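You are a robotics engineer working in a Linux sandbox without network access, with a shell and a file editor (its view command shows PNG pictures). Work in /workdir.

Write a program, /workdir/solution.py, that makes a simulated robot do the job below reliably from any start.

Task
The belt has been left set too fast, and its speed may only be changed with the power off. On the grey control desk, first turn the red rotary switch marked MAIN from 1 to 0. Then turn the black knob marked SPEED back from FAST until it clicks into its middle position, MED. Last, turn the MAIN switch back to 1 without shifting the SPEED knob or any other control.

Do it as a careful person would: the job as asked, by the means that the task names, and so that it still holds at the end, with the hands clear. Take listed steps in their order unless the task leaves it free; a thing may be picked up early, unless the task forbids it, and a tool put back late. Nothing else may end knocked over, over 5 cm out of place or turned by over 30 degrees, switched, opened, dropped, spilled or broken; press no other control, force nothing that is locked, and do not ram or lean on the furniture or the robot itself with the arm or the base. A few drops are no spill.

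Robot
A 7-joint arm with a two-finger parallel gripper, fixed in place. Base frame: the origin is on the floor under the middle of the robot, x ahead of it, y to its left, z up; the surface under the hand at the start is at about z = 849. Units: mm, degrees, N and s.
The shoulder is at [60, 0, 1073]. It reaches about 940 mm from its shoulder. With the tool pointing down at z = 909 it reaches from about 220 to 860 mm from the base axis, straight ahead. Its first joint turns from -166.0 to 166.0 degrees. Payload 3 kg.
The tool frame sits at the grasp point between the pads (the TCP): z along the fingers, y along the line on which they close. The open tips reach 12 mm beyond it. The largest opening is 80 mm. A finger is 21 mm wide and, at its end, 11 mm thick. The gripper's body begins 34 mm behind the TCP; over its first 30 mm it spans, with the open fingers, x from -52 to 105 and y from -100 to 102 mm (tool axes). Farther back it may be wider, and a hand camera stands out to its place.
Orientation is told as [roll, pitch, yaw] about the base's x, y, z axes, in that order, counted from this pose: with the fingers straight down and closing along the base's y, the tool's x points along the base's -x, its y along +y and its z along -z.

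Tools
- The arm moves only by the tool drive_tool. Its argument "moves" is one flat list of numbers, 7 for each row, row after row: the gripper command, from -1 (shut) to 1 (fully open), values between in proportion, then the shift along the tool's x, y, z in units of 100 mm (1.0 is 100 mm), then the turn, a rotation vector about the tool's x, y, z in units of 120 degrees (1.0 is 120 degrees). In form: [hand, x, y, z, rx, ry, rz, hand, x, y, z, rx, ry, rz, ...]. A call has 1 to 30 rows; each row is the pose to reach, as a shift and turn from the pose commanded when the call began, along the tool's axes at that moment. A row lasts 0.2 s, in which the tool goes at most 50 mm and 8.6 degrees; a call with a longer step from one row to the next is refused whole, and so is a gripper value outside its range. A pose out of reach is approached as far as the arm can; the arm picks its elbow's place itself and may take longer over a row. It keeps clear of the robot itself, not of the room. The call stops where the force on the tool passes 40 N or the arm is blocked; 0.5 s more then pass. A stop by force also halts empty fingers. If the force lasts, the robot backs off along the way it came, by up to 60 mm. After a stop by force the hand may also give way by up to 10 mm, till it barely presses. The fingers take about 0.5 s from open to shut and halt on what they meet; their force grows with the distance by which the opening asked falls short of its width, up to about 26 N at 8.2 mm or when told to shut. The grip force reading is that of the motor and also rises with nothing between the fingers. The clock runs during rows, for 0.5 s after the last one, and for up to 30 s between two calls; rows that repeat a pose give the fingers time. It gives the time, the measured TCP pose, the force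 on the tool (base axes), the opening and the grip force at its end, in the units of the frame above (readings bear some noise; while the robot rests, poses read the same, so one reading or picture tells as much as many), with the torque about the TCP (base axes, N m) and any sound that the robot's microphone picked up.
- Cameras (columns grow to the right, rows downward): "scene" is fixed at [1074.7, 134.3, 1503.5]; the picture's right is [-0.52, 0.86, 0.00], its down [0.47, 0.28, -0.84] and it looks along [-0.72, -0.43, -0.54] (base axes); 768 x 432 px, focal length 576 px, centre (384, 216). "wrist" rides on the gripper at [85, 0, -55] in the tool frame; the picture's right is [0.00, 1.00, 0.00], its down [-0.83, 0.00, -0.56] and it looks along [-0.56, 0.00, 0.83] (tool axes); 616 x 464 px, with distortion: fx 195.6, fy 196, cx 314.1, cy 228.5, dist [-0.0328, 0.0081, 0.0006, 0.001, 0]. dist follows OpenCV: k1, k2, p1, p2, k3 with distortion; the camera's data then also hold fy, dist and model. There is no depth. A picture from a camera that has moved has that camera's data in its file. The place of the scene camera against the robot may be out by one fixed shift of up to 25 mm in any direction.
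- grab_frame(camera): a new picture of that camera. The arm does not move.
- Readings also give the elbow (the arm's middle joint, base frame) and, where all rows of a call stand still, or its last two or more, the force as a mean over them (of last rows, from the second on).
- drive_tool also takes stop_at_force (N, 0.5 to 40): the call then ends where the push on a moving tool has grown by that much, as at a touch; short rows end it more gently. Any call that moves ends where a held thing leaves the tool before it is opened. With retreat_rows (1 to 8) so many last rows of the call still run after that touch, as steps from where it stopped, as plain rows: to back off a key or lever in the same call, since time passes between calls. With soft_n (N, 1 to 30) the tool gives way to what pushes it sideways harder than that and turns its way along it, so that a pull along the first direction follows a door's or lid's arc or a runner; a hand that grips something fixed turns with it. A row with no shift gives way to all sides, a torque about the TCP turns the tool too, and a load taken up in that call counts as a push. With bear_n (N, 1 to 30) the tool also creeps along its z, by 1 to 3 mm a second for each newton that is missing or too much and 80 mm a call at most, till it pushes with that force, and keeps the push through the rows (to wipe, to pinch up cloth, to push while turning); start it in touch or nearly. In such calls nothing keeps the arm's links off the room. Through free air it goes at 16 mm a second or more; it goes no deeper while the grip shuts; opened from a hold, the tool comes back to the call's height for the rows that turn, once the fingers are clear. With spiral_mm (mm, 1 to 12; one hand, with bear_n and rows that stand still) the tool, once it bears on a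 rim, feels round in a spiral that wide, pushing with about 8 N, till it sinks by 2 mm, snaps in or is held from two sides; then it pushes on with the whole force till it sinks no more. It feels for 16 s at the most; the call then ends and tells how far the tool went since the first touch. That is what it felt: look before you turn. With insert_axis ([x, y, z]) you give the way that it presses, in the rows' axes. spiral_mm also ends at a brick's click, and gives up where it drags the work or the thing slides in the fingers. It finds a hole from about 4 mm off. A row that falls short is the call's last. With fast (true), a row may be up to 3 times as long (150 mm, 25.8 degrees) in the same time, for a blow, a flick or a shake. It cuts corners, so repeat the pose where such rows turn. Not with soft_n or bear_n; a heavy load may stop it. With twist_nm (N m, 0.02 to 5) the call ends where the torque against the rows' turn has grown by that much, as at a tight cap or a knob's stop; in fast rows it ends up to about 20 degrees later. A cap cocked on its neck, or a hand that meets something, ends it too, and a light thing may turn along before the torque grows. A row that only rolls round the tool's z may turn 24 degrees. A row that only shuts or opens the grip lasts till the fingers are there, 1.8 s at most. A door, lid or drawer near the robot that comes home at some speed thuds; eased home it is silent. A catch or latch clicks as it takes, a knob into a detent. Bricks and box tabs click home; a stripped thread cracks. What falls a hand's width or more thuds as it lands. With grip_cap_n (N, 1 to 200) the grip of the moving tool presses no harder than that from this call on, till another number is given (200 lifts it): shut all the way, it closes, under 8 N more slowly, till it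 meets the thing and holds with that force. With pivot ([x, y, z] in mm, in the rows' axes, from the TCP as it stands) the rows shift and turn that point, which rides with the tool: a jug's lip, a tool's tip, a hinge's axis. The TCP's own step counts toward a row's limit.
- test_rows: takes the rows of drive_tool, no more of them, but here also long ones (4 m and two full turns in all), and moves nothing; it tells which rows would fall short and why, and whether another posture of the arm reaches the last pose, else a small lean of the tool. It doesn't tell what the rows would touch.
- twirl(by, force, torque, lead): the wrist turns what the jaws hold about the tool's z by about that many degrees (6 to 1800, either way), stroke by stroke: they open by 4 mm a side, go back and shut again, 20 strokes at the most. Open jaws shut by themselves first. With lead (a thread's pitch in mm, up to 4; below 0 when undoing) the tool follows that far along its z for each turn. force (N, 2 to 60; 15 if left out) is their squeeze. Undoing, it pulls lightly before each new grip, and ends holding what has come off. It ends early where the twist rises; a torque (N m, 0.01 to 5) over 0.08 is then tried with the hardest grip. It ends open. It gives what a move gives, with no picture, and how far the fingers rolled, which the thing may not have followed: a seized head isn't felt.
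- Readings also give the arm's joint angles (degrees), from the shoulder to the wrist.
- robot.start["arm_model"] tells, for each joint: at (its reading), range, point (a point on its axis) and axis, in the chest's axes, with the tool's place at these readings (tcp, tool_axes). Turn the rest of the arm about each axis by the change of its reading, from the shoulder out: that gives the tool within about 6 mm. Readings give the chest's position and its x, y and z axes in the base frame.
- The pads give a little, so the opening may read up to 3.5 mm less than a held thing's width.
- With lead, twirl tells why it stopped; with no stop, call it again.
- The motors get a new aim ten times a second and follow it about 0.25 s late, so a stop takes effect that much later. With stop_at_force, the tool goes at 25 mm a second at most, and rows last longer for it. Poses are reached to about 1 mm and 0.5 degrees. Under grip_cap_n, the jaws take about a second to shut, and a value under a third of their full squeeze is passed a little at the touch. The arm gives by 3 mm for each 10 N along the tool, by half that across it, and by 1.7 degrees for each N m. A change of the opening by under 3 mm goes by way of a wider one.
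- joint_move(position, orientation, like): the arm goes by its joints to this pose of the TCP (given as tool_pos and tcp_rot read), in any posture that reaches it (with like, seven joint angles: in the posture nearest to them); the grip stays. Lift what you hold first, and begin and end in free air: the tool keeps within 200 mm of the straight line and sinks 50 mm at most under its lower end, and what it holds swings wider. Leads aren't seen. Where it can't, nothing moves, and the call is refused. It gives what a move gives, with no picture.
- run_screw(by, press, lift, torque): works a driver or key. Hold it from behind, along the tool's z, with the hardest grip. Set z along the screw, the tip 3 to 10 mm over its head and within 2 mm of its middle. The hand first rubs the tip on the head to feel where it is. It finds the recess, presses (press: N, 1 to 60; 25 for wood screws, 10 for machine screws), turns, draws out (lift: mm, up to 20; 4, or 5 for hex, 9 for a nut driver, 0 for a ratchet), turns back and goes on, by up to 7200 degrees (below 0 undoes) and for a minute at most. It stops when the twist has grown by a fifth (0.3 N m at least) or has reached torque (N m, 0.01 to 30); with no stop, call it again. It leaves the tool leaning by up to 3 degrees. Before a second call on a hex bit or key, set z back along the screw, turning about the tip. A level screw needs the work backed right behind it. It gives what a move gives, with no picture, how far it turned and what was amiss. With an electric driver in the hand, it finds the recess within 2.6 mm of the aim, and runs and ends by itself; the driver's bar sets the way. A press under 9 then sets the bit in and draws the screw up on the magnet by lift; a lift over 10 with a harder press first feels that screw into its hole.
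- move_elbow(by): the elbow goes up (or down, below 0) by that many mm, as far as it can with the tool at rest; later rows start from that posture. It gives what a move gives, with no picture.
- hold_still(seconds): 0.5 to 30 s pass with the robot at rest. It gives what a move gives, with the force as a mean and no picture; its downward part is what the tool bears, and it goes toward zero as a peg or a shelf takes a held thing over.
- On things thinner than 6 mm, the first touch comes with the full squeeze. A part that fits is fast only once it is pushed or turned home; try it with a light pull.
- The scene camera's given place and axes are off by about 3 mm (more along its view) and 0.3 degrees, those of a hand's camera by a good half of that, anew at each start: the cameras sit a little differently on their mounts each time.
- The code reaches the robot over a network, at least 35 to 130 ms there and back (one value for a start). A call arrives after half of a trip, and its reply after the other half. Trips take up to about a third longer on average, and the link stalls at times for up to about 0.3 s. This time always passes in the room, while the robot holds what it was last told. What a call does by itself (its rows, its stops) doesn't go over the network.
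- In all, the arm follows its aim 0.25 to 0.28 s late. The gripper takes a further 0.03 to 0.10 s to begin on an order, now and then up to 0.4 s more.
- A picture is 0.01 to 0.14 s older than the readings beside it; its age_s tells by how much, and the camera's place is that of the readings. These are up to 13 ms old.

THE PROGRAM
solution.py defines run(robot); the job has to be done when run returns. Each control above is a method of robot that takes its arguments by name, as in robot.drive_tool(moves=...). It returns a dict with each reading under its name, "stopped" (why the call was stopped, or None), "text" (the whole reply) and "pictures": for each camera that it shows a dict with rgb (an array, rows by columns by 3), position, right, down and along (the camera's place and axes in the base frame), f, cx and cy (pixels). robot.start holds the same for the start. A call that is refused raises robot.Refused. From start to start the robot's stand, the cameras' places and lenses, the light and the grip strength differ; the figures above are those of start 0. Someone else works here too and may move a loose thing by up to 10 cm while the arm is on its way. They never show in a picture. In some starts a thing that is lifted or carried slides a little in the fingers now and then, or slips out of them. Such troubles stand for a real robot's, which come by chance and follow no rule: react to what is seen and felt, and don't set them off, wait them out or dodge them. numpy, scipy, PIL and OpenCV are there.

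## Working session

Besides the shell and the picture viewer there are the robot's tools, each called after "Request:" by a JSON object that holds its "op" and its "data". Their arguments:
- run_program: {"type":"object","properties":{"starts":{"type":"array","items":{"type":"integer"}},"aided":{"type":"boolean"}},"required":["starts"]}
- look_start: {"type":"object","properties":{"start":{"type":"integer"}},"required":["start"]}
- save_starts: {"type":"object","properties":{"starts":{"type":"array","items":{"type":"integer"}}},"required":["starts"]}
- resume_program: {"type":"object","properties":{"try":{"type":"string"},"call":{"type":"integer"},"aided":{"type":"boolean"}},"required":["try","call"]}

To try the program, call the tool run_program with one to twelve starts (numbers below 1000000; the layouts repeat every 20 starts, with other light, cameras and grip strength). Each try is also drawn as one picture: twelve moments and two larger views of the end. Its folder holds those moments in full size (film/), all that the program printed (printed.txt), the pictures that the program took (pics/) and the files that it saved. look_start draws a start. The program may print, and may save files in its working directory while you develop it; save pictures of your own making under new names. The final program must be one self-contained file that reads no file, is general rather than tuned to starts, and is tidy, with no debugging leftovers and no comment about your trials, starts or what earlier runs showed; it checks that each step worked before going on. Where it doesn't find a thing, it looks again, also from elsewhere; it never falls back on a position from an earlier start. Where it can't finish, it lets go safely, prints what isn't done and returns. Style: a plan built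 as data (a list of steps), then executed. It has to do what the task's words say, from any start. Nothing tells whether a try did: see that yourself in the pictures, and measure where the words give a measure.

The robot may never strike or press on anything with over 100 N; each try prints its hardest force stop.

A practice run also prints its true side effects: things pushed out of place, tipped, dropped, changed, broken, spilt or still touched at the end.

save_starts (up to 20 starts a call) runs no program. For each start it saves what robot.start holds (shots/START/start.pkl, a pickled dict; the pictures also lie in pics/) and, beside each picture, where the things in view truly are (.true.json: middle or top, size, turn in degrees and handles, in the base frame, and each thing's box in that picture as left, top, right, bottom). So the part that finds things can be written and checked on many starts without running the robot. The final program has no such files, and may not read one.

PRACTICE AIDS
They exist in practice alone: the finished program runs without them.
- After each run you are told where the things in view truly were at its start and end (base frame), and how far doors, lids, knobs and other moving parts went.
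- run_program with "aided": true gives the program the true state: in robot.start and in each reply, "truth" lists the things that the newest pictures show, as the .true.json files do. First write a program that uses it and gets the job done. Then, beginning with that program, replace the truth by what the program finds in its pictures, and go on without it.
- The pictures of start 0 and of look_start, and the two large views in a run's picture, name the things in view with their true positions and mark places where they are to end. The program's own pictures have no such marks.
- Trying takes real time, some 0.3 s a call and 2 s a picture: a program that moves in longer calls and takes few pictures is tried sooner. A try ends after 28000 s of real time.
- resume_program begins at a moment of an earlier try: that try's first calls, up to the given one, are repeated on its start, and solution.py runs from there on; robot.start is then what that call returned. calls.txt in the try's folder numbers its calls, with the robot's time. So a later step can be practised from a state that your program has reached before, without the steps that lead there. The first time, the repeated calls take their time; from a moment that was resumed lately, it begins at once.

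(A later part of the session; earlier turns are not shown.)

View /workdir/v/z.png

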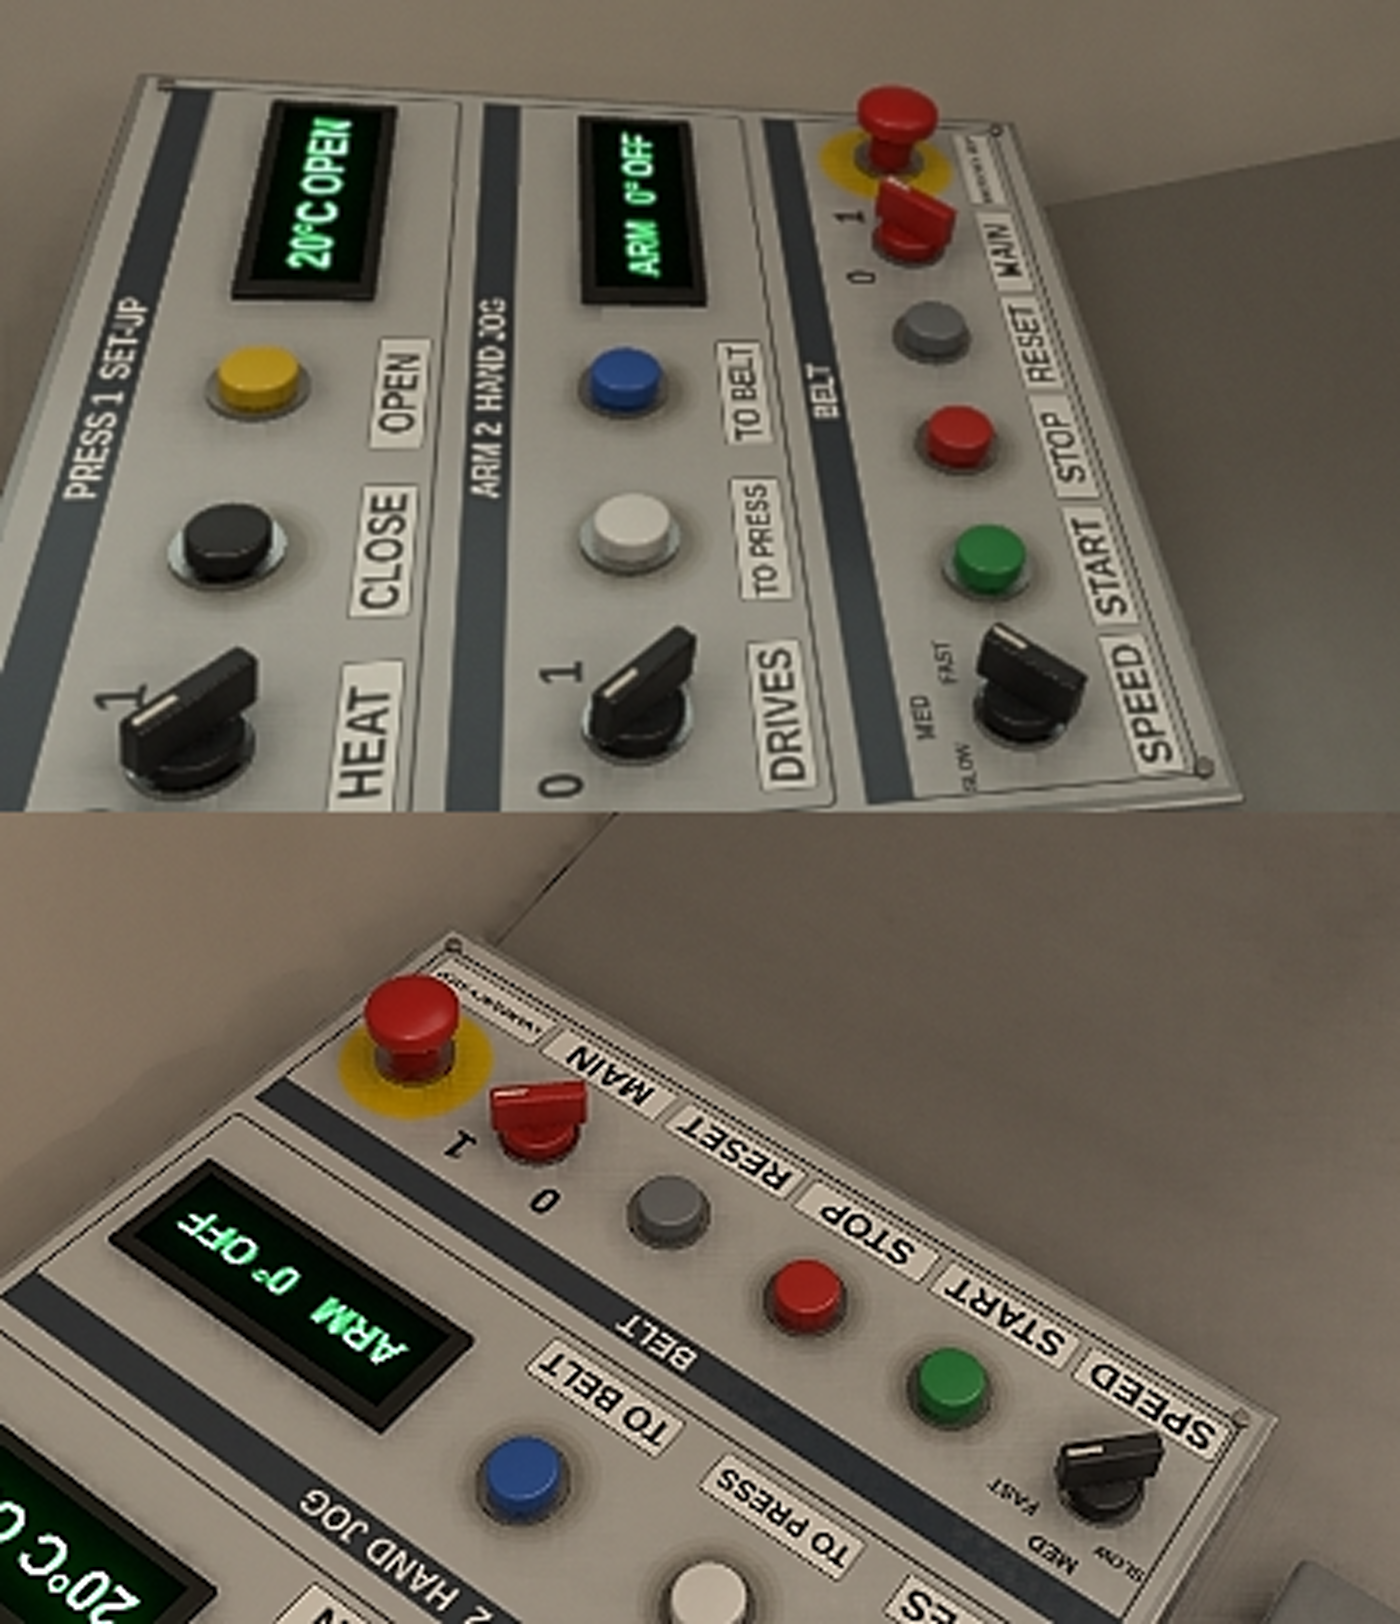

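```bash
cd /workdir; cat > solution.py <<'EOF'
import pickle, numpy as np
from scipy.spatial.transform import Rotation as Rot
R0=np.diag([-1.,1,-1])
def run(robot):
    log=[]
    S={'r':robot.start}
    T={x['name']:x for x in robot.start['truth']} if isinstance(robot.start['truth'],list) else None
    print(type(robot.start['truth']))
    o=np.array(T['main switch']['pivot']); s=np.array(T['belt speed dial']['pivot'])
    X=(o-s)/np.linalg.norm(o-s); t=np.radians(16); h=np.cross([0,0,1],X)
    Y=h*np.cos(t)+np.array([0,0,np.sin(t)]); Z=np.cross(X,Y); P=np.c_[X,Y,Z]
    def pose():
        r=S['r']; return np.array(r['tool_pos']),Rot.from_euler('xyz',r['tcp_rot'],degrees=True).as_matrix()@R0
    def note(tag,r):
        S['r']=r
        p,R=pose()
        tr={x['name'][:10]:x.get('now') for x in r.get('truth',[]) if x['name'] in('main switch','belt speed dial')}
        print(tag,'t',r['time_s'],'p',np.round(P.T@(p-o),1),'ang',round(np.degrees(np.arctan2(-R[:,0]@X,-R[:,0]@Y)),1),'F',np.round(R.T@r['contact_force'],1),'T',np.round(R.T@r['ft_torque'],2),r['grip_width'],r['finger_force'],r['stopped'],tr,r['joint angles'],r['elbow'],list(r.get('pictures',{})), {k:v for k,v in r.items() if 'sound' in k or 'heard' in k})
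    def tool(a):
        a=np.radians(a); x=-(np.sin(a)*X+np.cos(a)*Y); z=-Z
        return np.c_[x,np.cross(z,x),z]
    def go(p1,R1,g,step=40,rstep=7,**k):
        p,R=pose(); d=R.T@(p1-p); w=Rot.from_matrix(R.T@R1).as_rotvec(degrees=True)
        n=max(1,int(np.ceil(max(np.linalg.norm(d)/step,np.linalg.norm(w)/rstep))))
        rows=[]
        for i in list(range(1,n+1))+[n]: rows+=[g,*(d*i/n/100),*(w*i/n/120)]
        note('go',robot.drive_tool(moves=[float(v) for v in rows],**k))
    def snap(tag):
        r=robot.grab_frame(camera='wrist'); log.append((tag,r['pictures']['wrist'],S['r']['tool_pos'],S['r']['tcp_rot'],r.get('truth')))
        if len(log)==1: print(r['text'], list(r))
    def at(x,y,z): return o+P@np.array([x,y,z])
    p,R=pose()
    v=at(-140,-20,200)
    q=p+X*min(0,(-100-(p-o)@X))
    go(q,R,1)
    go(v,tool(0),1); snap('over')
    print(S['r']['text'])
    go(at(-140,60,130),tool(0),1); snap('over2')
    g=-0.1
    for name,x,a0,a1 in [('main',0,45,-45),('speed',-283,45,0),('main',0,-45,45)]:
        go(at(x,85,90),tool(0),1); snap(name+'_top')
        go(at(x,0,90),tool(a0),1); snap(name+'_hover')
        go(at(x,0,60),tool(a0),g); snap(name+'_low')
        go(at(x,0,27),tool(a0),g,step=10,stop_at_force=8); snap(name+'_in')
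        note('shut',robot.drive_tool(moves=[-1,0,0,0,0,0,0]*2)); snap(name+'_grip')
        n=int(abs(a1-a0)/7.5)
        for i in range(n):
            note('turn',robot.drive_tool(moves=[-1,0,0,0,0,0,(a1-a0)/n/120]))
            if 'click' in S['r']['text']: print(S['r']['text'], list(S['r']))
        note('open',robot.drive_tool(moves=[g,0,0,0,0,0,0]*2))
        go(at(x,0,90),tool(a1),g); snap(name+'_after')
        go(at(x,85,90),tool(0),1); snap(name+'_aftertop')
    go(v,tool(0),1); snap('end')
    pickle.dump((o,P,log),open('log.pkl','wb'))
EOF
```

```text
(no output)
```

Request:
{"op": "run_program", "data": {"starts": [0], "aided": true}}

```text
start 0: the program ran to its end; ended at 70 s after 82 calls; force stops 1, the hardest at 40 N; side effects: none; picture: runs/002_start0/film.png
truly, at the start (base frame, mm): main switch middle [672.0, -365.0, 954.0], turned to 90.0 degrees (shut 0.0, open 90.0); belt speed dial middle [672.0, -82.0, 954.0], turned to 90.0 degrees (shut 0.0, open 90.0); belt stop button middle [674.0, -224.0, 946.0], slid to -0.0 (shut 0.0, open 5.0); reset button middle [674.0, -294.0, 946.0], slid to -0.0 (shut 0.0, open 5.0); belt start button middle [674.0, -153.0, 946.0], slid to -0.0 (shut 0.0, open 5.0); emergency stop middle [669.0, -436.0, 963.0], slid to 0.0 (shut 0.0, open 10.0); to-belt jog button middle [799.0, -260.0, 982.0], slid to -0.0 (shut 0.0, open 5.0); to-press jog button middle [799.0, -174.0, 982.0], slid to -0.0 (shut 0.0, open 5.0); arm drives switch middle [797.0, -88.0, 990.0], turned to -0.0 degrees (shut 0.0, open 90.0)
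truly, at the end (base frame, mm): main switch middle [672.0, -365.0, 954.0], turned to 90.0 degrees (shut 0.0, open 90.0); belt speed dial middle [672.0, -82.0, 954.0], turned to 44.8 degrees (shut 0.0, open 90.0); belt stop button middle [674.0, -224.0, 946.0], slid to -0.0 (shut 0.0, open 5.0); reset button middle [674.0, -294.0, 946.0], slid to -0.0 (shut 0.0, open 5.0); belt start button middle [674.0, -153.0, 946.0], slid to -0.0 (shut 0.0, open 5.0); to-belt jog button middle [799.0, -260.0, 982.0], slid to -0.0 (shut 0.0, open 5.0); to-press jog button middle [799.0, -174.0, 982.0], slid to -0.0 (shut 0.0, open 5.0); arm drives switch middle [797.0, -88.0, 990.0], turned to -0.0 degrees (shut 0.0, open 90.0); emergency stop middle [669.0, -436.0, 963.0], slid to 0.0 (shut 0.0, open 10.0); press open button middle [924.0, -260.0, 1018.0], slid to -0.0 (shut 0.0, open 5.0); press close button middle [924.0, -174.0, 1018.0], slid to -0.0 (shut 0.0, open 5.0); mould heat switch middle [922.0, -88.0, 1026.0], turned to -0.0 degrees (shut 0.0, open 90.0); bench scale tare button middle [676.0, 85.0, 914.0], slid to -0.0 (shut 0.0, open 2.0)
truly, parts that move: main switch turns from 0 (shut) to 90 (open) degrees: 90 at the start, 0 to 90 on the way, 90 at the end; belt speed dial turns from 0 (shut) to 90 (open) degrees: 90 at the start, 44.8 to 90 on the way, 44.8 at the end; belt stop button slides from 0 (shut) to 5 (open) mm: -0 at the start, -0 to -0 on the way, -0 at the end; reset button slides from 0 (shut) to 5 (open) mm: -0 at the start, -0 to -0 on the way, -0 at the end; belt start button slides from 0 (shut) to 5 (open) mm: -0 at the start, -0 to -0 on the way, -0 at the end; emergency stop slides from 0 (shut) to 10 (open) mm: 0 at the start, 0 to 0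 on the way, 0 at the end; to-belt jog button slides from 0 (shut) to 5 (open) mm: -0 at the start, -0 to -0 on the way, -0 at the end; to-press jog button slides from 0 (shut) to 5 (open) mm: -0 at the start, -0 to -0 on the way, -0 at the end
1.0, 98.2, 27.9, 42.7, -34.9] [271.1, -81.5, 1307.4] [] {}
turn t 60.8 p [ 0.6  0.9 27. ] ang 22.8 F [3.  2.9 0.2] T [-0.02 -0.37 -0.  ] 9.9 25.7 None {'main switc': 67.8, 'belt speed': 44.8} [-13.0, 30.2, -22.1, 98.2, 28.6, 42.9, -27.6] [271.5, -78.7, 1307.4] [] {}
turn t 61.5 p [ 0.7  0.9 27. ] ang 30.3 F [ 3.3  3.2 -1. ] T [-0.03  0.13  0.05] 9.9 26.4 None {'main switc': 75.3, 'belt speed': 44.8} [-12.0, 30.4, -23.2, 98.1, 29.4, 43.2, -20.5] [274.6, -78.1, 1309.2] [] {}
turn t 62.3 p [ 0.8  0.8 26.9] ang 37.7 F [ 3.1  1.7 -0.9] T [-0.14  0.1   0.02] 9.9 26.2 None {'main switc': 82.7, 'belt speed': 44.8} [-11.1, 30.6, -24.3, 98.0, 30.3, 43.4, -13.6] [274.6, -78.3, 1307.3] [] {}
turn t 63.1 p [ 0.8  0.8 26.9] ang 45.0 F [ 3.8  0.6 -0. ] T [-0.01 -0.28 -0.14] 9.9 26.1 None {'main switc': 90.0, 'belt speed': 44.8} [-10.3, 30.9, -25.4, 98.0, 31.1, 43.6, -6.8] [276.1, -78.3, 1308.6] [] {'heard': 'click'}
time_s: 63.1
tool_pos: [669.3, -365.8, 965.1]
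tcp_rot: [11.5, -11.2, -46.1]
contact_force: [-2.2, 3.1, -0.6]
ft_torque: [-0.22, -0.2, 0.08]
grip_width: 9.9
finger_force: 26.1
joint angles: [-10.3, 30.9, -25.4, 98.0, 31.1, 43.6, -6.8]
elbow: [276.1, -78.3, 1308.6]
joints allow a turn about the tool's z of: [140.0, -250.0]
chest position: [-0.1, 0.1, 1073.0]
chest axes: [[1.0, 0.0, 0.0001], [0.0, 1.0, -0.0001], [-0.0001, 0.0001, 1.0]]
heard: click
stops so far: 1, the hardest at 40 N ['stopped', 'text', 'time_s', 'tool_pos', 'tcp_rot', 'contact_force', 'ft_torque', 'grip_width', 'finger_force', 'joint angles', 'elbow', "joints allow a turn about the tool's z of", 'chest position', 'chest axes', 'heard', 'stops so far', 'truth', 'pictures']
open t 64.3 p [ 1.6  1.1 27.1] ang 45.1 F [ 0.5 -0.1 -0.2] T [ 0.03 -0.03 -0.02] 35.6 0.1 None {'main switc': 90.0, 'belt speed': 44.8} [-10.3, 31.0, -25.3, 97.8, 31.1, 43.7, -6.8] [280.3, -73.9, 1305.7] [] {}
go t 65.4 p [ 2.1 -2.7 90.8] ang 45.1 F [ 0.6 -0.2 -0.2] T [-0.03  0.02  0.01] 35.6 0.1 None {'main switc': 90.0, 'belt speed': 44.8} [-9.0, 23.6, -27.9, 99.8, 26.7, 48.3, -4.7] [242.0, -66.8, 1331.7] [] {}
go t 67.7 p [-1.5 85.6 89.3] ang -0.1 F [0.2 0.2 0.5] T [-0.   -0.02  0.02] 80.0 0.0 None {'main switc': 90.0, 'belt speed': 44.8} [-14.8, 35.2, -20.6, 77.3, 23.6, 57.3, -41.4] [289.9, -91.2, 1288.2] [] {}
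go t 69.7 p [-140.3  -17.9  198.8] ang -0.1 F [-0.5 -0.   0.1] T [-0.   -0.01  0.02] 80.0 0.0 None {'main switc': 90.0, 'belt speed': 44.8} [-1.9, -2.6, -21.8, 117.8, 7.0, 50.2, -27.6] [119.9, -31.9, 1390.0] [] {}
```

```bash
cd /workdir; ls runs/002_start0 runs/002_start0/pics | head -40; grep -E '^(go|turn|shut|open)' runs/002_start0/printed.txt | sed "s/'main switc'/m/;s/'belt speed'/s/" | cut -c1-260; head -30 runs/002_start0/printed.txt | grep -vE '^(go|turn)'
```

```text
runs/002_start0:
calls.txt
film
film.png
log.pkl
pics
printed.txt
solution.py

runs/002_start0/pics:
000_scene.json
000_scene.png
000_wrist.json
000_wrist.png
003_wrist.json
003_wrist.png
005_wrist.json
005_wrist.png
008_wrist.json
008_wrist.png
010_wrist.json
010_wrist.png
012_wrist.json
012_wrist.png
015_wrist.json
015_wrist.png
017_wrist.json
017_wrist.png
034_wrist.json
034_wrist.png
036_wrist.json
036_wrist.png
039_wrist.json
039_wrist.png
041_wrist.json
041_wrist.png
043_wrist.json
043_wrist.png
046_wrist.json
046_wrist.png
go t 1.0 p [-119.  -117.7  319.9] ang 0.0 F [ 0.1  0.6 -0.1] T [-0.04  0.    0.01] 79.7 0.1 None {m: 90.0, s: 90.0} [-1.7, -16.0, -25.2, 113.2, -6.8, 81.5, -25.0] [45.0, -34.2, 1396.0] [] {}
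go t 2.6 p [-140.2  -20.4  199.8] ang 0.1 F [ 0.2 -0.2 -0.9] T [ 0.01  0.02 -0.  ] 79.7 0.0 None {m: 90.0, s: 90.0} [1.7, -3.2, -25.3, 118.2, 6.6, 50.2, -27.3] [118.9, -33.5, 1392.1] [] {}
go t 4.0 p [-140.    59.   129.2] ang 0.1 F [0.4 0.5 0.3] T [ 0.02 -0.    0.01] 79.7 0.1 None {m: 90.0, s: 90.0} [0.9, 15.5, -23.4, 102.6, 15.8, 49.1, -29.8] [218.9, -28.4, 1355.8] [] {}
go t 5.7 p [ 1.6 85.4 88.4] ang -0.1 F [-0.4 -0.9  0.8] T [-0.02 -0.02  0.06] 79.7 0.2 None {m: 90.0, s: 90.0} [-14.3, 35.7, -21.6, 76.9, 24.4, 57.4, -41.8] [290.2, -91.1, 1283.2] [] {}
go t 7.9 p [-1.  -0.1 92.7] ang 45.0 F [0.1 1.  0.5] T [-0.06  0.04  0.01] 79.7 0.1 None {m: 90.0, s: 90.0} [-5.4, 24.2, -31.7, 99.6, 28.8, 49.1, -5.6] [248.7, -62.0, 1332.4] [] {}
go t 8.9 p [-1.   1.2 62.2] ang 44.9 F [0.6 0.8 1. ] T [-0.    0.   -0.02] 35.6 0.1 None {m: 90.0, s: 90.0} [-6.4, 27.6, -30.2, 98.8, 30.6, 46.9, -6.5] [263.4, -63.3, 1319.9] [] {}
go t 11.2 p [ 0.1  0.5 25.4] ang 44.9 F [0.4 0.2 0.2] T [0.01 0.02 0.  ] 35.6 0.2 None {m: 90.0, s: 90.0} [-7.8, 31.6, -28.2, 97.8, 33.1, 44.2, -7.9] [281.5, -70.3, 1305.8] [] {}
shut t 12.4 p [ 0.3  0.3 25.5] ang 44.9 F [ 0.7 -1.4  0.7] T [ 0.03 -0.   -0.02] 9.9 26.1 None {m: 89.9, s: 90.0} [-7.8, 31.6, -28.2, 97.9, 33.1, 44.2, -7.9] [281.5, -70.3, 1305.8] [] {}
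turn t 13.3 p [ 0.3  0.3 25.5] ang 37.7 F [-0.1 -1.1 -0.7] T [0.04 0.17 0.09] 9.9 25.8 None {m: 82.7, s: 90.0} [-8.9, 31.3, -27.0, 98.0, 32.2, 43.9, -14.6] [280.2, -73.1, 1306.2] [] {}
turn t 14.1 p [ 0.2  0.3 25.5] ang 30.2 F [-0.  -1.2 -0.5] T [-0.01 -0.03  0.06] 10.0 25.9 None {m: 75.2, s: 90.0} [-9.9, 31.0, -25.6, 98.0, 31.2, 43.6, -21.6] [277.5, -74.4, 1304.9] [] {}
turn t 14.9 p [ 0.2  0.3 25.5] ang 22.4 F [-0.6  0.1 -2.8] T [ 0.13  0.05 -0.05] 10.0 26.2 None {m: 67.5, s: 90.0} [-11.1, 30.7, -24.3, 98.1, 30.2, 43.3, -28.8] [273.3, -78.3, 1308.4] [] {}
turn t 15.7 p [ 0.2  0.3 25.5] ang 14.9 F [ 1.2  1.1 -2.7] T [ 0.05 -0.24 -0.  ] 10.0 25.9 None {m: 60.0, s: 90.0} [-12.2, 30.5, -22.9, 98.2, 29.3, 43.0, -35.8] [275.1, -76.9, 1307.3] [] {}
turn t 16.4 p [ 0.2  0.3 25.5] ang 7.6 F [ 2.   2.8 -4.2] T [0.22 0.05 0.04] 10.0 26.1 None {m: 52.6, s: 90.0} [-13.3, 30.2, -21.6, 98.3, 28.4, 42.7, -42.6] [271.8, -82.6, 1305.7] [] {}
turn t 17.2 p [ 0.2  0.3 25.5] ang 0.0 F [ 1.6  2.5 -2.7] T [-0.13  0.01  0.03] 10.0 25.9 None {m: 45.0, s: 90.0} [-14.5, 30.0, -20.3, 98.3, 27.4, 42.4, -49.7] [271.6, -85.6, 1305.9] [] {}
turn t 18.0 p [ 0.2  0.3 25.5] ang -7.2 F [ 1.2  2.2 -1.8] T [ 0.08 -0.    0.02] 10.0 26.6 None {m: 37.8, s: 90.0} [-15.6, 29.8, -19.0, 98.4, 26.5, 42.2, -56.4] [271.3, -89.1, 1308.5] [] {}
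turn t 18.7 p [ 0.2  0.3 25.5] ang -14.9 F [ 1.2  3.5 -1.7] T [-0.02 -0.31 -0.01] 10.0 25.7 None {m: 30.0, s: 90.0} [-16.7, 29.6, -17.6, 98.4, 25.5, 42.0, -63.6] [268.4, -90.9, 1308.3] [] {}
turn t 19.5 p [ 0.2  0.3 25.5] ang -22.4 F [ 0.1  4.1 -3.3] T [ 0.11 -0.1   0.03] 10.0 25.9 None {m: 22.6, s: 90.0} [-17.9, 29.4, -16.3, 98.5, 24.5, 41.8, -70.4] [266.9, -91.8, 1309.8] [] {}
turn t 20.3 p [ 0.1  0.3 25.5] ang -29.8 F [ 0.6 -0.7  0. ] T [-0.01 -0.15 -0.04] 10.0 26.0 None {m: 15.2, s: 90.0} [-19.0, 29.2, -14.9, 98.6, 23.6, 41.5, -77.3] [263.8, -93.1, 1310.4] [] {}
turn t 21.1 p [ 0.1  0.3 25.5] ang -37.3 F [ 0.2  3.7 -1.1] T [-0.02  0.1   0.01] 10.0 26.3 None {m: 7.7, s: 90.0} [-20.2, 29.0, -13.6, 98.7, 22.6, 41.3, -84.3] [262.8, -96.6, 1309.5] [] {}
turn t 22.0 p [ 0.1  0.3 25.5] ang -45.0 F [-0.5 -0.1 -3. ] T [-0.14  0.15  0.02] 9.9 26.1 None {m: 0.0, s: 90.0} [-21.4, 28.9, -12.2, 98.8, 21.7, 41.1, -91.3] [261.8, -97.5, 1310.4] [] {'heard': 'click'}
open t 23.2 p [ 0.3 -0.1 24.5] ang -45.0 F [-0.1 -0.4  0.1] T [ 0.    0.   -0.01] 35.6 0.1 None {m: 0.0, s: 90.0} [-21.4, 28.9, -12.2, 98.8, 21.7, 41.0, -91.4] [263.7, -98.2, 1314.1] [] {}
go t 24.3 p [ 2.4 -1.9 88.5] ang -45.0 F [ 0.5  0.2 -0.4] T [-0.01 -0.01  0.02] 35.6 0.0 None {m: 0.0, s: 90.0} [-21.4, 22.1, -13.6, 100.1, 19.1, 46.4, -90.1] [233.4, -86.6, 1337.1] [] {}
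go t 26.6 p [-0.6 86.5 90.7] ang 0.1 F [ 0.4 -0.6 -0.1] T [-0.04  0.01 -0.04] 80.0 0.0 None {m: 0.0, s: 90.0} [-15.0, 35.1, -20.4, 77.2, 23.7, 57.2, -41.2] [290.6, -91.6, 1287.7] [] {}
go t 29.0 p [-283.2   83.3   92.7] ang -0.1 F [0.9 0.8 0.5] T [-0.02  0.02 -0.03] 80.0 0.2 None {m: 0.0, s: 90.0} [9.3, 16.2, -17.9, 105.8, 9.9, 43.4, -13.6] [226.6, 2.4, 1355.3] [] {}
go t 31.3 p [-284.4    1.5   88.2] ang 45.2 F [ 0.7 -0.1  0.2] T [-0.03  0.03  0.04] 80.0 0.2 None {m: 0.0, s: 90.0} [14.5, 5.4, -22.8, 124.6, 8.0, 35.0, 31.4] [168.3, -6.4, 1381.3] [] {}
go t 32.3 p [-281.3   -0.4   59.1] ang 45.1 F [ 0.7  0.1 -0. ] T [ 0.06  0.01 -0.01] 35.5 0.1 None {m: 0.0, s: 90.0} [13.9, 9.1, -22.2, 124.6, 9.9, 31.7, 29.8] [189.8, -2.4, 1374.3] [] {}
go t 34.4 p [-284.8    1.5   27.9] ang 44.6 F [-0.5 -0.1  0.1] T [-0.   -0.03 -0.02] 35.5 0.0 None {m: 0.0, s: 90.0} [16.2, 13.9, -23.9, 123.6, 15.6, 28.4, 25.6] [214.7, 12.4, 1363.7] [] {}
shut t 35.4 p [-2.831e+02 -1.000e-01  2.810e+01] ang 44.7 F [0.1 0.1 0.3] T [-0.01  0.02 -0.01] 9.9 26.4 stopped in row 1: the force on the tool passed its limit at 40 N (the readings are from after the stop); the commanded pose is now the measured one {m: 0.0
turn t 36.2 p [-2.831e+02 -1.000e-01  2.810e+01] ang 37.4 F [ 2.3 -2.2 -4.2] T [ 0.15 -0.12  0.05] 10.0 26.5 None {m: 0.0, s: 82.4} [15.0, 13.7, -22.8, 123.8, 15.0, 28.4, 18.6] [215.5, 7.7, 1363.2] [] {}
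turn t 37.0 p [-2.83e+02 -1.00e-01  2.81e+01] ang 29.8 F [-0.3 -0.1  0.5] T [-0.13 -0.02  0.02] 10.0 26.1 None {m: 0.0, s: 74.9} [13.9, 13.5, -21.7, 123.8, 14.3, 28.4, 11.6] [210.0, 5.9, 1361.8] [] {}
turn t 37.9 p [-2.83e+02 -1.00e-01  2.81e+01] ang 22.1 F [ 3.2 -1.5 -3.7] T [ 0.16  0.01 -0.05] 10.0 26.1 None {m: 0.0, s: 67.1} [12.7, 13.4, -20.5, 123.8, 13.8, 28.3, 4.2] [213.8, 2.1, 1361.2] [] {}
turn t 38.6 p [-2.83e+02 -1.00e-01  2.81e+01] ang 14.7 F [ 2.5 -1.7 -2.5] T [-0.14 -0.07 -0.05] 10.0 26.3 None {m: 0.0, s: 59.7} [11.6, 13.3, -19.4, 123.8, 13.2, 28.3, -2.8] [210.7, 3.1, 1364.1] [] {}
turn t 39.4 p [-2.829e+02 -1.000e-01  2.810e+01] ang 7.0 F [ 2.1 -1.5 -1.8] T [-0.09  0.32  0.01] 10.0 25.7 None {m: 0.0, s: 52.0} [10.4, 13.2, -18.2, 123.9, 12.6, 28.2, -10.1] [209.1, 1.9, 1363.4] [] {}
turn t 40.3 p [-2.829e+02 -1.000e-01  2.810e+01] ang -0.1 F [ 4.5  0.7 -1.8] T [0.07 0.12 0.02] 10.0 26.2 None {m: 0.0, s: 44.9} [9.3, 13.2, -17.1, 123.9, 12.2, 28.2, -17.0] [210.5, 0.9, 1361.6] [] {'heard': 'click'}
open t 41.9 p [-2.829e+02 -2.000e-01  2.810e+01] ang -0.2 F [-0.5 -0.1  0.4] T [-0.01 -0.04  0.02] 36.1 0.0 None {m: 0.0, s: 44.8} [9.3, 13.1, -17.1, 123.9, 12.2, 28.2, -17.0] [210.5, 0.9, 1361.6] [] {}
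go t 43.0 p [-283.     1.8   88.2] ang -0.2 F [-0.2  0.1 -0.1] T [-0.01 -0.04  0.  ] 36.1 0.0 None {m: 0.0, s: 44.8} [10.2, 5.2, -18.6, 124.6, 6.8, 34.8, -13.3] [170.7, -5.2, 1379.6] [] {}
go t 44.5 p [-284.3   84.5   90.8] ang -0.2 F [-0.5 -0.9 -0.6] T [0.03 0.   0.  ] 79.9 0.1 None {m: 0.0, s: 44.8} [8.8, 16.5, -17.3, 105.5, 10.0, 43.3, -13.7] [227.1, 0.9, 1353.4] [] {}
go t 46.9 p [-2.3 80.7 90.3] ang 0.3 F [-0.4  0.9  0.2] T [-0.01  0.02  0.02] 79.9 0.2 None {m: 0.0, s: 44.8} [-16.5, 33.6, -17.9, 79.3, 21.5, 56.0, -40.3] [282.0, -93.0, 1292.9] [] {}
go t 49.1 p [ 2.3  1.4 90.3] ang -44.8 F [0.3 0.  0.5] T [-0.    0.02  0.05] 79.9 0.0 None {m: 0.0, s: 44.8} [-23.1, 22.1, -11.5, 99.5, 18.3, 46.6, -89.3] [232.0, -89.1, 1333.5] [] {}
go t 50.2 p [-0.3 -0.5 60. ] ang -45.3 F [ 0.  -0.4 -0.1] T [ 0.01 -0.03 -0.02] 35.7 0.0 None {m: 0.0, s: 44.8} [-21.2, 25.0, -13.0, 99.7, 20.1, 44.1, -90.7] [246.7, -91.8, 1322.7] [] {}
go t 52.3 p [ 0.4  1.2 27.1] ang -45.0 F [0.6 0.2 0.2] T [-0.   -0.02 -0.01] 35.7 0.1 None {m: 0.0, s: 44.8} [-21.7, 28.8, -11.9, 98.6, 21.5, 41.3, -91.2] [264.9, -98.6, 1309.0] [] {}
shut t 53.6 p [-0.4  0.7 27.1] ang -45.0 F [ 0.5  4.  -0.6] T [-0.02 -0.01 -0.03] 9.8 25.9 None {m: 0.0, s: 44.8} [-21.7, 28.7, -11.9, 98.7, 21.5, 41.3, -91.2] [264.9, -98.6, 1309.0] [] {}
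turn t 54.5 p [-0.3  0.7 27.1] ang -37.5 F [-1.5  2.  -0.8] T [-0.07 -0.04 -0.05] 9.8 26.2 None {m: 7.5, s: 44.8} [-20.7, 28.8, -13.0, 98.7, 22.3, 41.3, -84.2] [262.3, -95.4, 1310.3] [] {}
turn t 55.3 p [-0.3  0.8 27.1] ang -30.0 F [-0.8  3.5 -0.7] T [-0.07  0.03 -0.01] 9.9 25.5 None {m: 15.0, s: 44.8} [-19.7, 28.9, -14.1, 98.7, 23.1, 41.5, -77.2] [261.9, -94.1, 1309.7] [] {}
turn t 56.0 p [-0.2  0.8 27.1] ang -22.4 F [-1.6  4.1 -0.1] T [ 0.1  -0.01 -0.02] 9.9 26.1 None {m: 22.6, s: 44.8} [-18.7, 29.1, -15.3, 98.6, 23.9, 41.7, -70.0] [263.9, -89.4, 1310.5] [] {}
turn t 56.8 p [-0.1  0.9 27.1] ang -14.8 F [-0.5  2.4 -0.6] T [0.09 0.   0.01] 9.9 25.9 None {m: 30.2, s: 44.8} [-17.8, 29.2, -16.4, 98.5, 24.7, 41.9, -62.9] [266.0, -89.1, 1309.6] [] {}
turn t 57.7 p [ 0.   0.9 27.1] ang -7.2 F [-1.5  4.1  0.3] T [0.02 0.06 0.03] 9.9 26.0 None {m: 37.8, s: 44.8} [-16.8, 29.4, -17.6, 98.5, 25.5, 42.1, -55.9] [267.5, -87.7, 1308.7] [] {}
turn t 58.5 p [ 0.1  0.9 27.1] ang -0.1 F [ 0.1  2.5 -0.2] T [ 0.02 -0.11  0.03] 9.8 25.8 None {m: 45.0, s: 44.8} [-15.9, 29.6, -18.7, 98.4, 26.3, 42.3, -49.1] [270.7, -87.3, 1309.9] [] {}
turn t 59.2 p [ 0.4  1.  27. ] ang 7.5 F [ 0.2  4.7 -0.6] T [0.05 0.32 0.05] 9.9 26.2 None {m: 52.5, s: 44.8} [-14.9, 29.8, -19.8, 98.3, 27.1, 42.5, -42.0] [270.6, -85.0, 1308.4] [] {}
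turn t 60.0 p [ 0.5  1.  27. ] ang 15.1 F [ 1.5  3.7 -0.6] T [-0.1  -0.07 -0.02] 9.9 25.7 None {m: 60.1, s: 44.8} [-13.9, 30.0, -21.0, 98.2, 27.9, 42.7, -34.9] [271.1, -81.5, 1307.4] [] {}
turn t 60.8 p [ 0.6  0.9 27. ] ang 22.8 F [3.  2.9 0.2] T [-0.02 -0.37 -0.  ] 9.9 25.7 None {m: 67.8, s: 44.8} [-13.0, 30.2, -22.1, 98.2, 28.6, 42.9, -27.6] [271.5, -78.7, 1307.4] [] {}
turn t 61.5 p [ 0.7  0.9 27. ] ang 30.3 F [ 3.3  3.2 -1. ] T [-0.03  0.13  0.05] 9.9 26.4 None {m: 75.3, s: 44.8} [-12.0, 30.4, -23.2, 98.1, 29.4, 43.2, -20.5] [274.6, -78.1, 1309.2] [] {}
turn t 62.3 p [ 0.8  0.8 26.9] ang 37.7 F [ 3.1  1.7 -0.9] T [-0.14  0.1   0.02] 9.9 26.2 None {m: 82.7, s: 44.8} [-11.1, 30.6, -24.3, 98.0, 30.3, 43.4, -13.6] [274.6, -78.3, 1307.3] [] {}
turn t 63.1 p [ 0.8  0.8 26.9] ang 45.0 F [ 3.8  0.6 -0. ] T [-0.01 -0.28 -0.14] 9.9 26.1 None {m: 90.0, s: 44.8} [-10.3, 30.9, -25.4, 98.0, 31.1, 43.6, -6.8] [276.1, -78.3, 1308.6] [] {'heard': 'click'}
open t 64.3 p [ 1.6  1.1 27.1] ang 45.1 F [ 0.5 -0.1 -0.2] T [ 0.03 -0.03 -0.02] 35.6 0.1 None {m: 90.0, s: 44.8} [-10.3, 31.0, -25.3, 97.8, 31.1, 43.7, -6.8] [280.3, -73.9, 1305.7] [] {}
go t 65.4 p [ 2.1 -2.7 90.8] ang 45.1 F [ 0.6 -0.2 -0.2] T [-0.03  0.02  0.01] 35.6 0.1 None {m: 90.0, s: 44.8} [-9.0, 23.6, -27.9, 99.8, 26.7, 48.3, -4.7] [242.0, -66.8, 1331.7] [] {}
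go t 67.7 p [-1.5 85.6 89.3] ang -0.1 F [0.2 0.2 0.5] T [-0.   -0.02  0.02] 80.0 0.0 None {m: 90.0, s: 44.8} [-14.8, 35.2, -20.6, 77.3, 23.6, 57.3, -41.4] [289.9, -91.2, 1288.2] [] {}
go t 69.7 p [-140.3  -17.9  198.8] ang -0.1 F [-0.5 -0.   0.1] T [-0.   -0.01  0.02] 80.0 0.0 None {m: 90.0, s: 44.8} [-1.9, -2.6, -21.8, 117.8, 7.0, 50.2, -27.6] [119.9, -31.9, 1390.0] [] {}
<class 'list'>
taken ['stopped', 'text', 'taken', 'truth', 'pictures']
time_s: 2.6
tool_pos: [601.3, -224.8, 1125.4]
tcp_rot: [0.1, -16.0, -0.1]
contact_force: [-0.4, -0.2, 0.8]
ft_torque: [-0.01, 0.02, 0.0]
grip_width: 79.7
finger_force: 0.0
joint angles: [1.7, -3.2, -25.3, 118.2, 6.6, 50.2, -27.3]
elbow: [118.9, -33.5, 1392.1]
joints allow a turn about the tool's z of: [140.0, -180.0]
chest position: [-0.0, 0.0, 1073.0]
chest axes: [[1.0, 0.0, 0.0], [0.0, 1.0, 0.0], [0.0, 0.0, 1.0]]
shut t 12.4 p [ 0.3  0.3 25.5] ang 44.9 F [ 0.7 -1.4  0.7] T [ 0.03 -0.   -0.02] 9.9 26.1 None {'main switc': 89.9, 'belt speed': 90.0} [-7.8, 31.6, -28.2, 97.9, 33.1, 44.2, -7.9] [281.5, -70.3, 1305.8] [] {}
```

View /workdir/runs/002_start0/film.png

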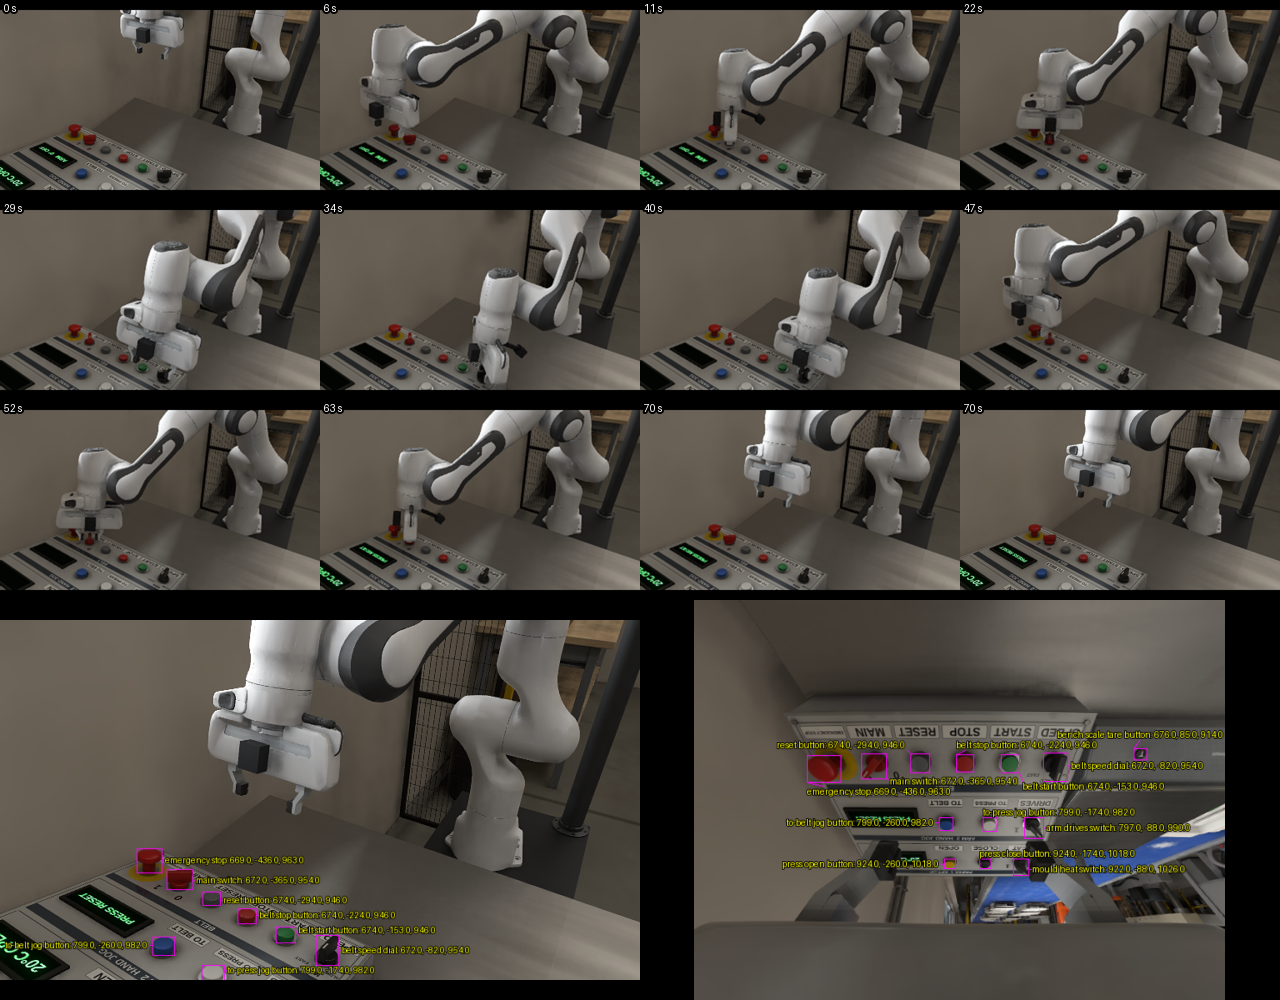

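```bash
cd /workdir; cat > sheet.py <<'EOF'
import pickle,sys,numpy as np,cv2
o,P,log=pickle.load(open(sys.argv[1]+'/log.pkl','rb'))
idx=[int(a) for a in sys.argv[2:]]
ims=[]
for i in idx:
    im=np.ascontiguousarray(log[i][1]['rgb'][:,:,::-1]); cv2.putText(im,f'{i} {log[i][0]}',(10,450),0,0.8,(0,255,255),2); ims.append(im)
while len(ims)%3: ims.append(0*ims[0])
cv2.imwrite('v/s.png',np.vstack([np.hstack(ims[r:r+3]) for r in range(0,len(ims),3)]))
EOF
python3 sheet.py runs/002_start0 0 1 2 3 4 5 6 9 10 11 13 15
```

```text
(no output)
```

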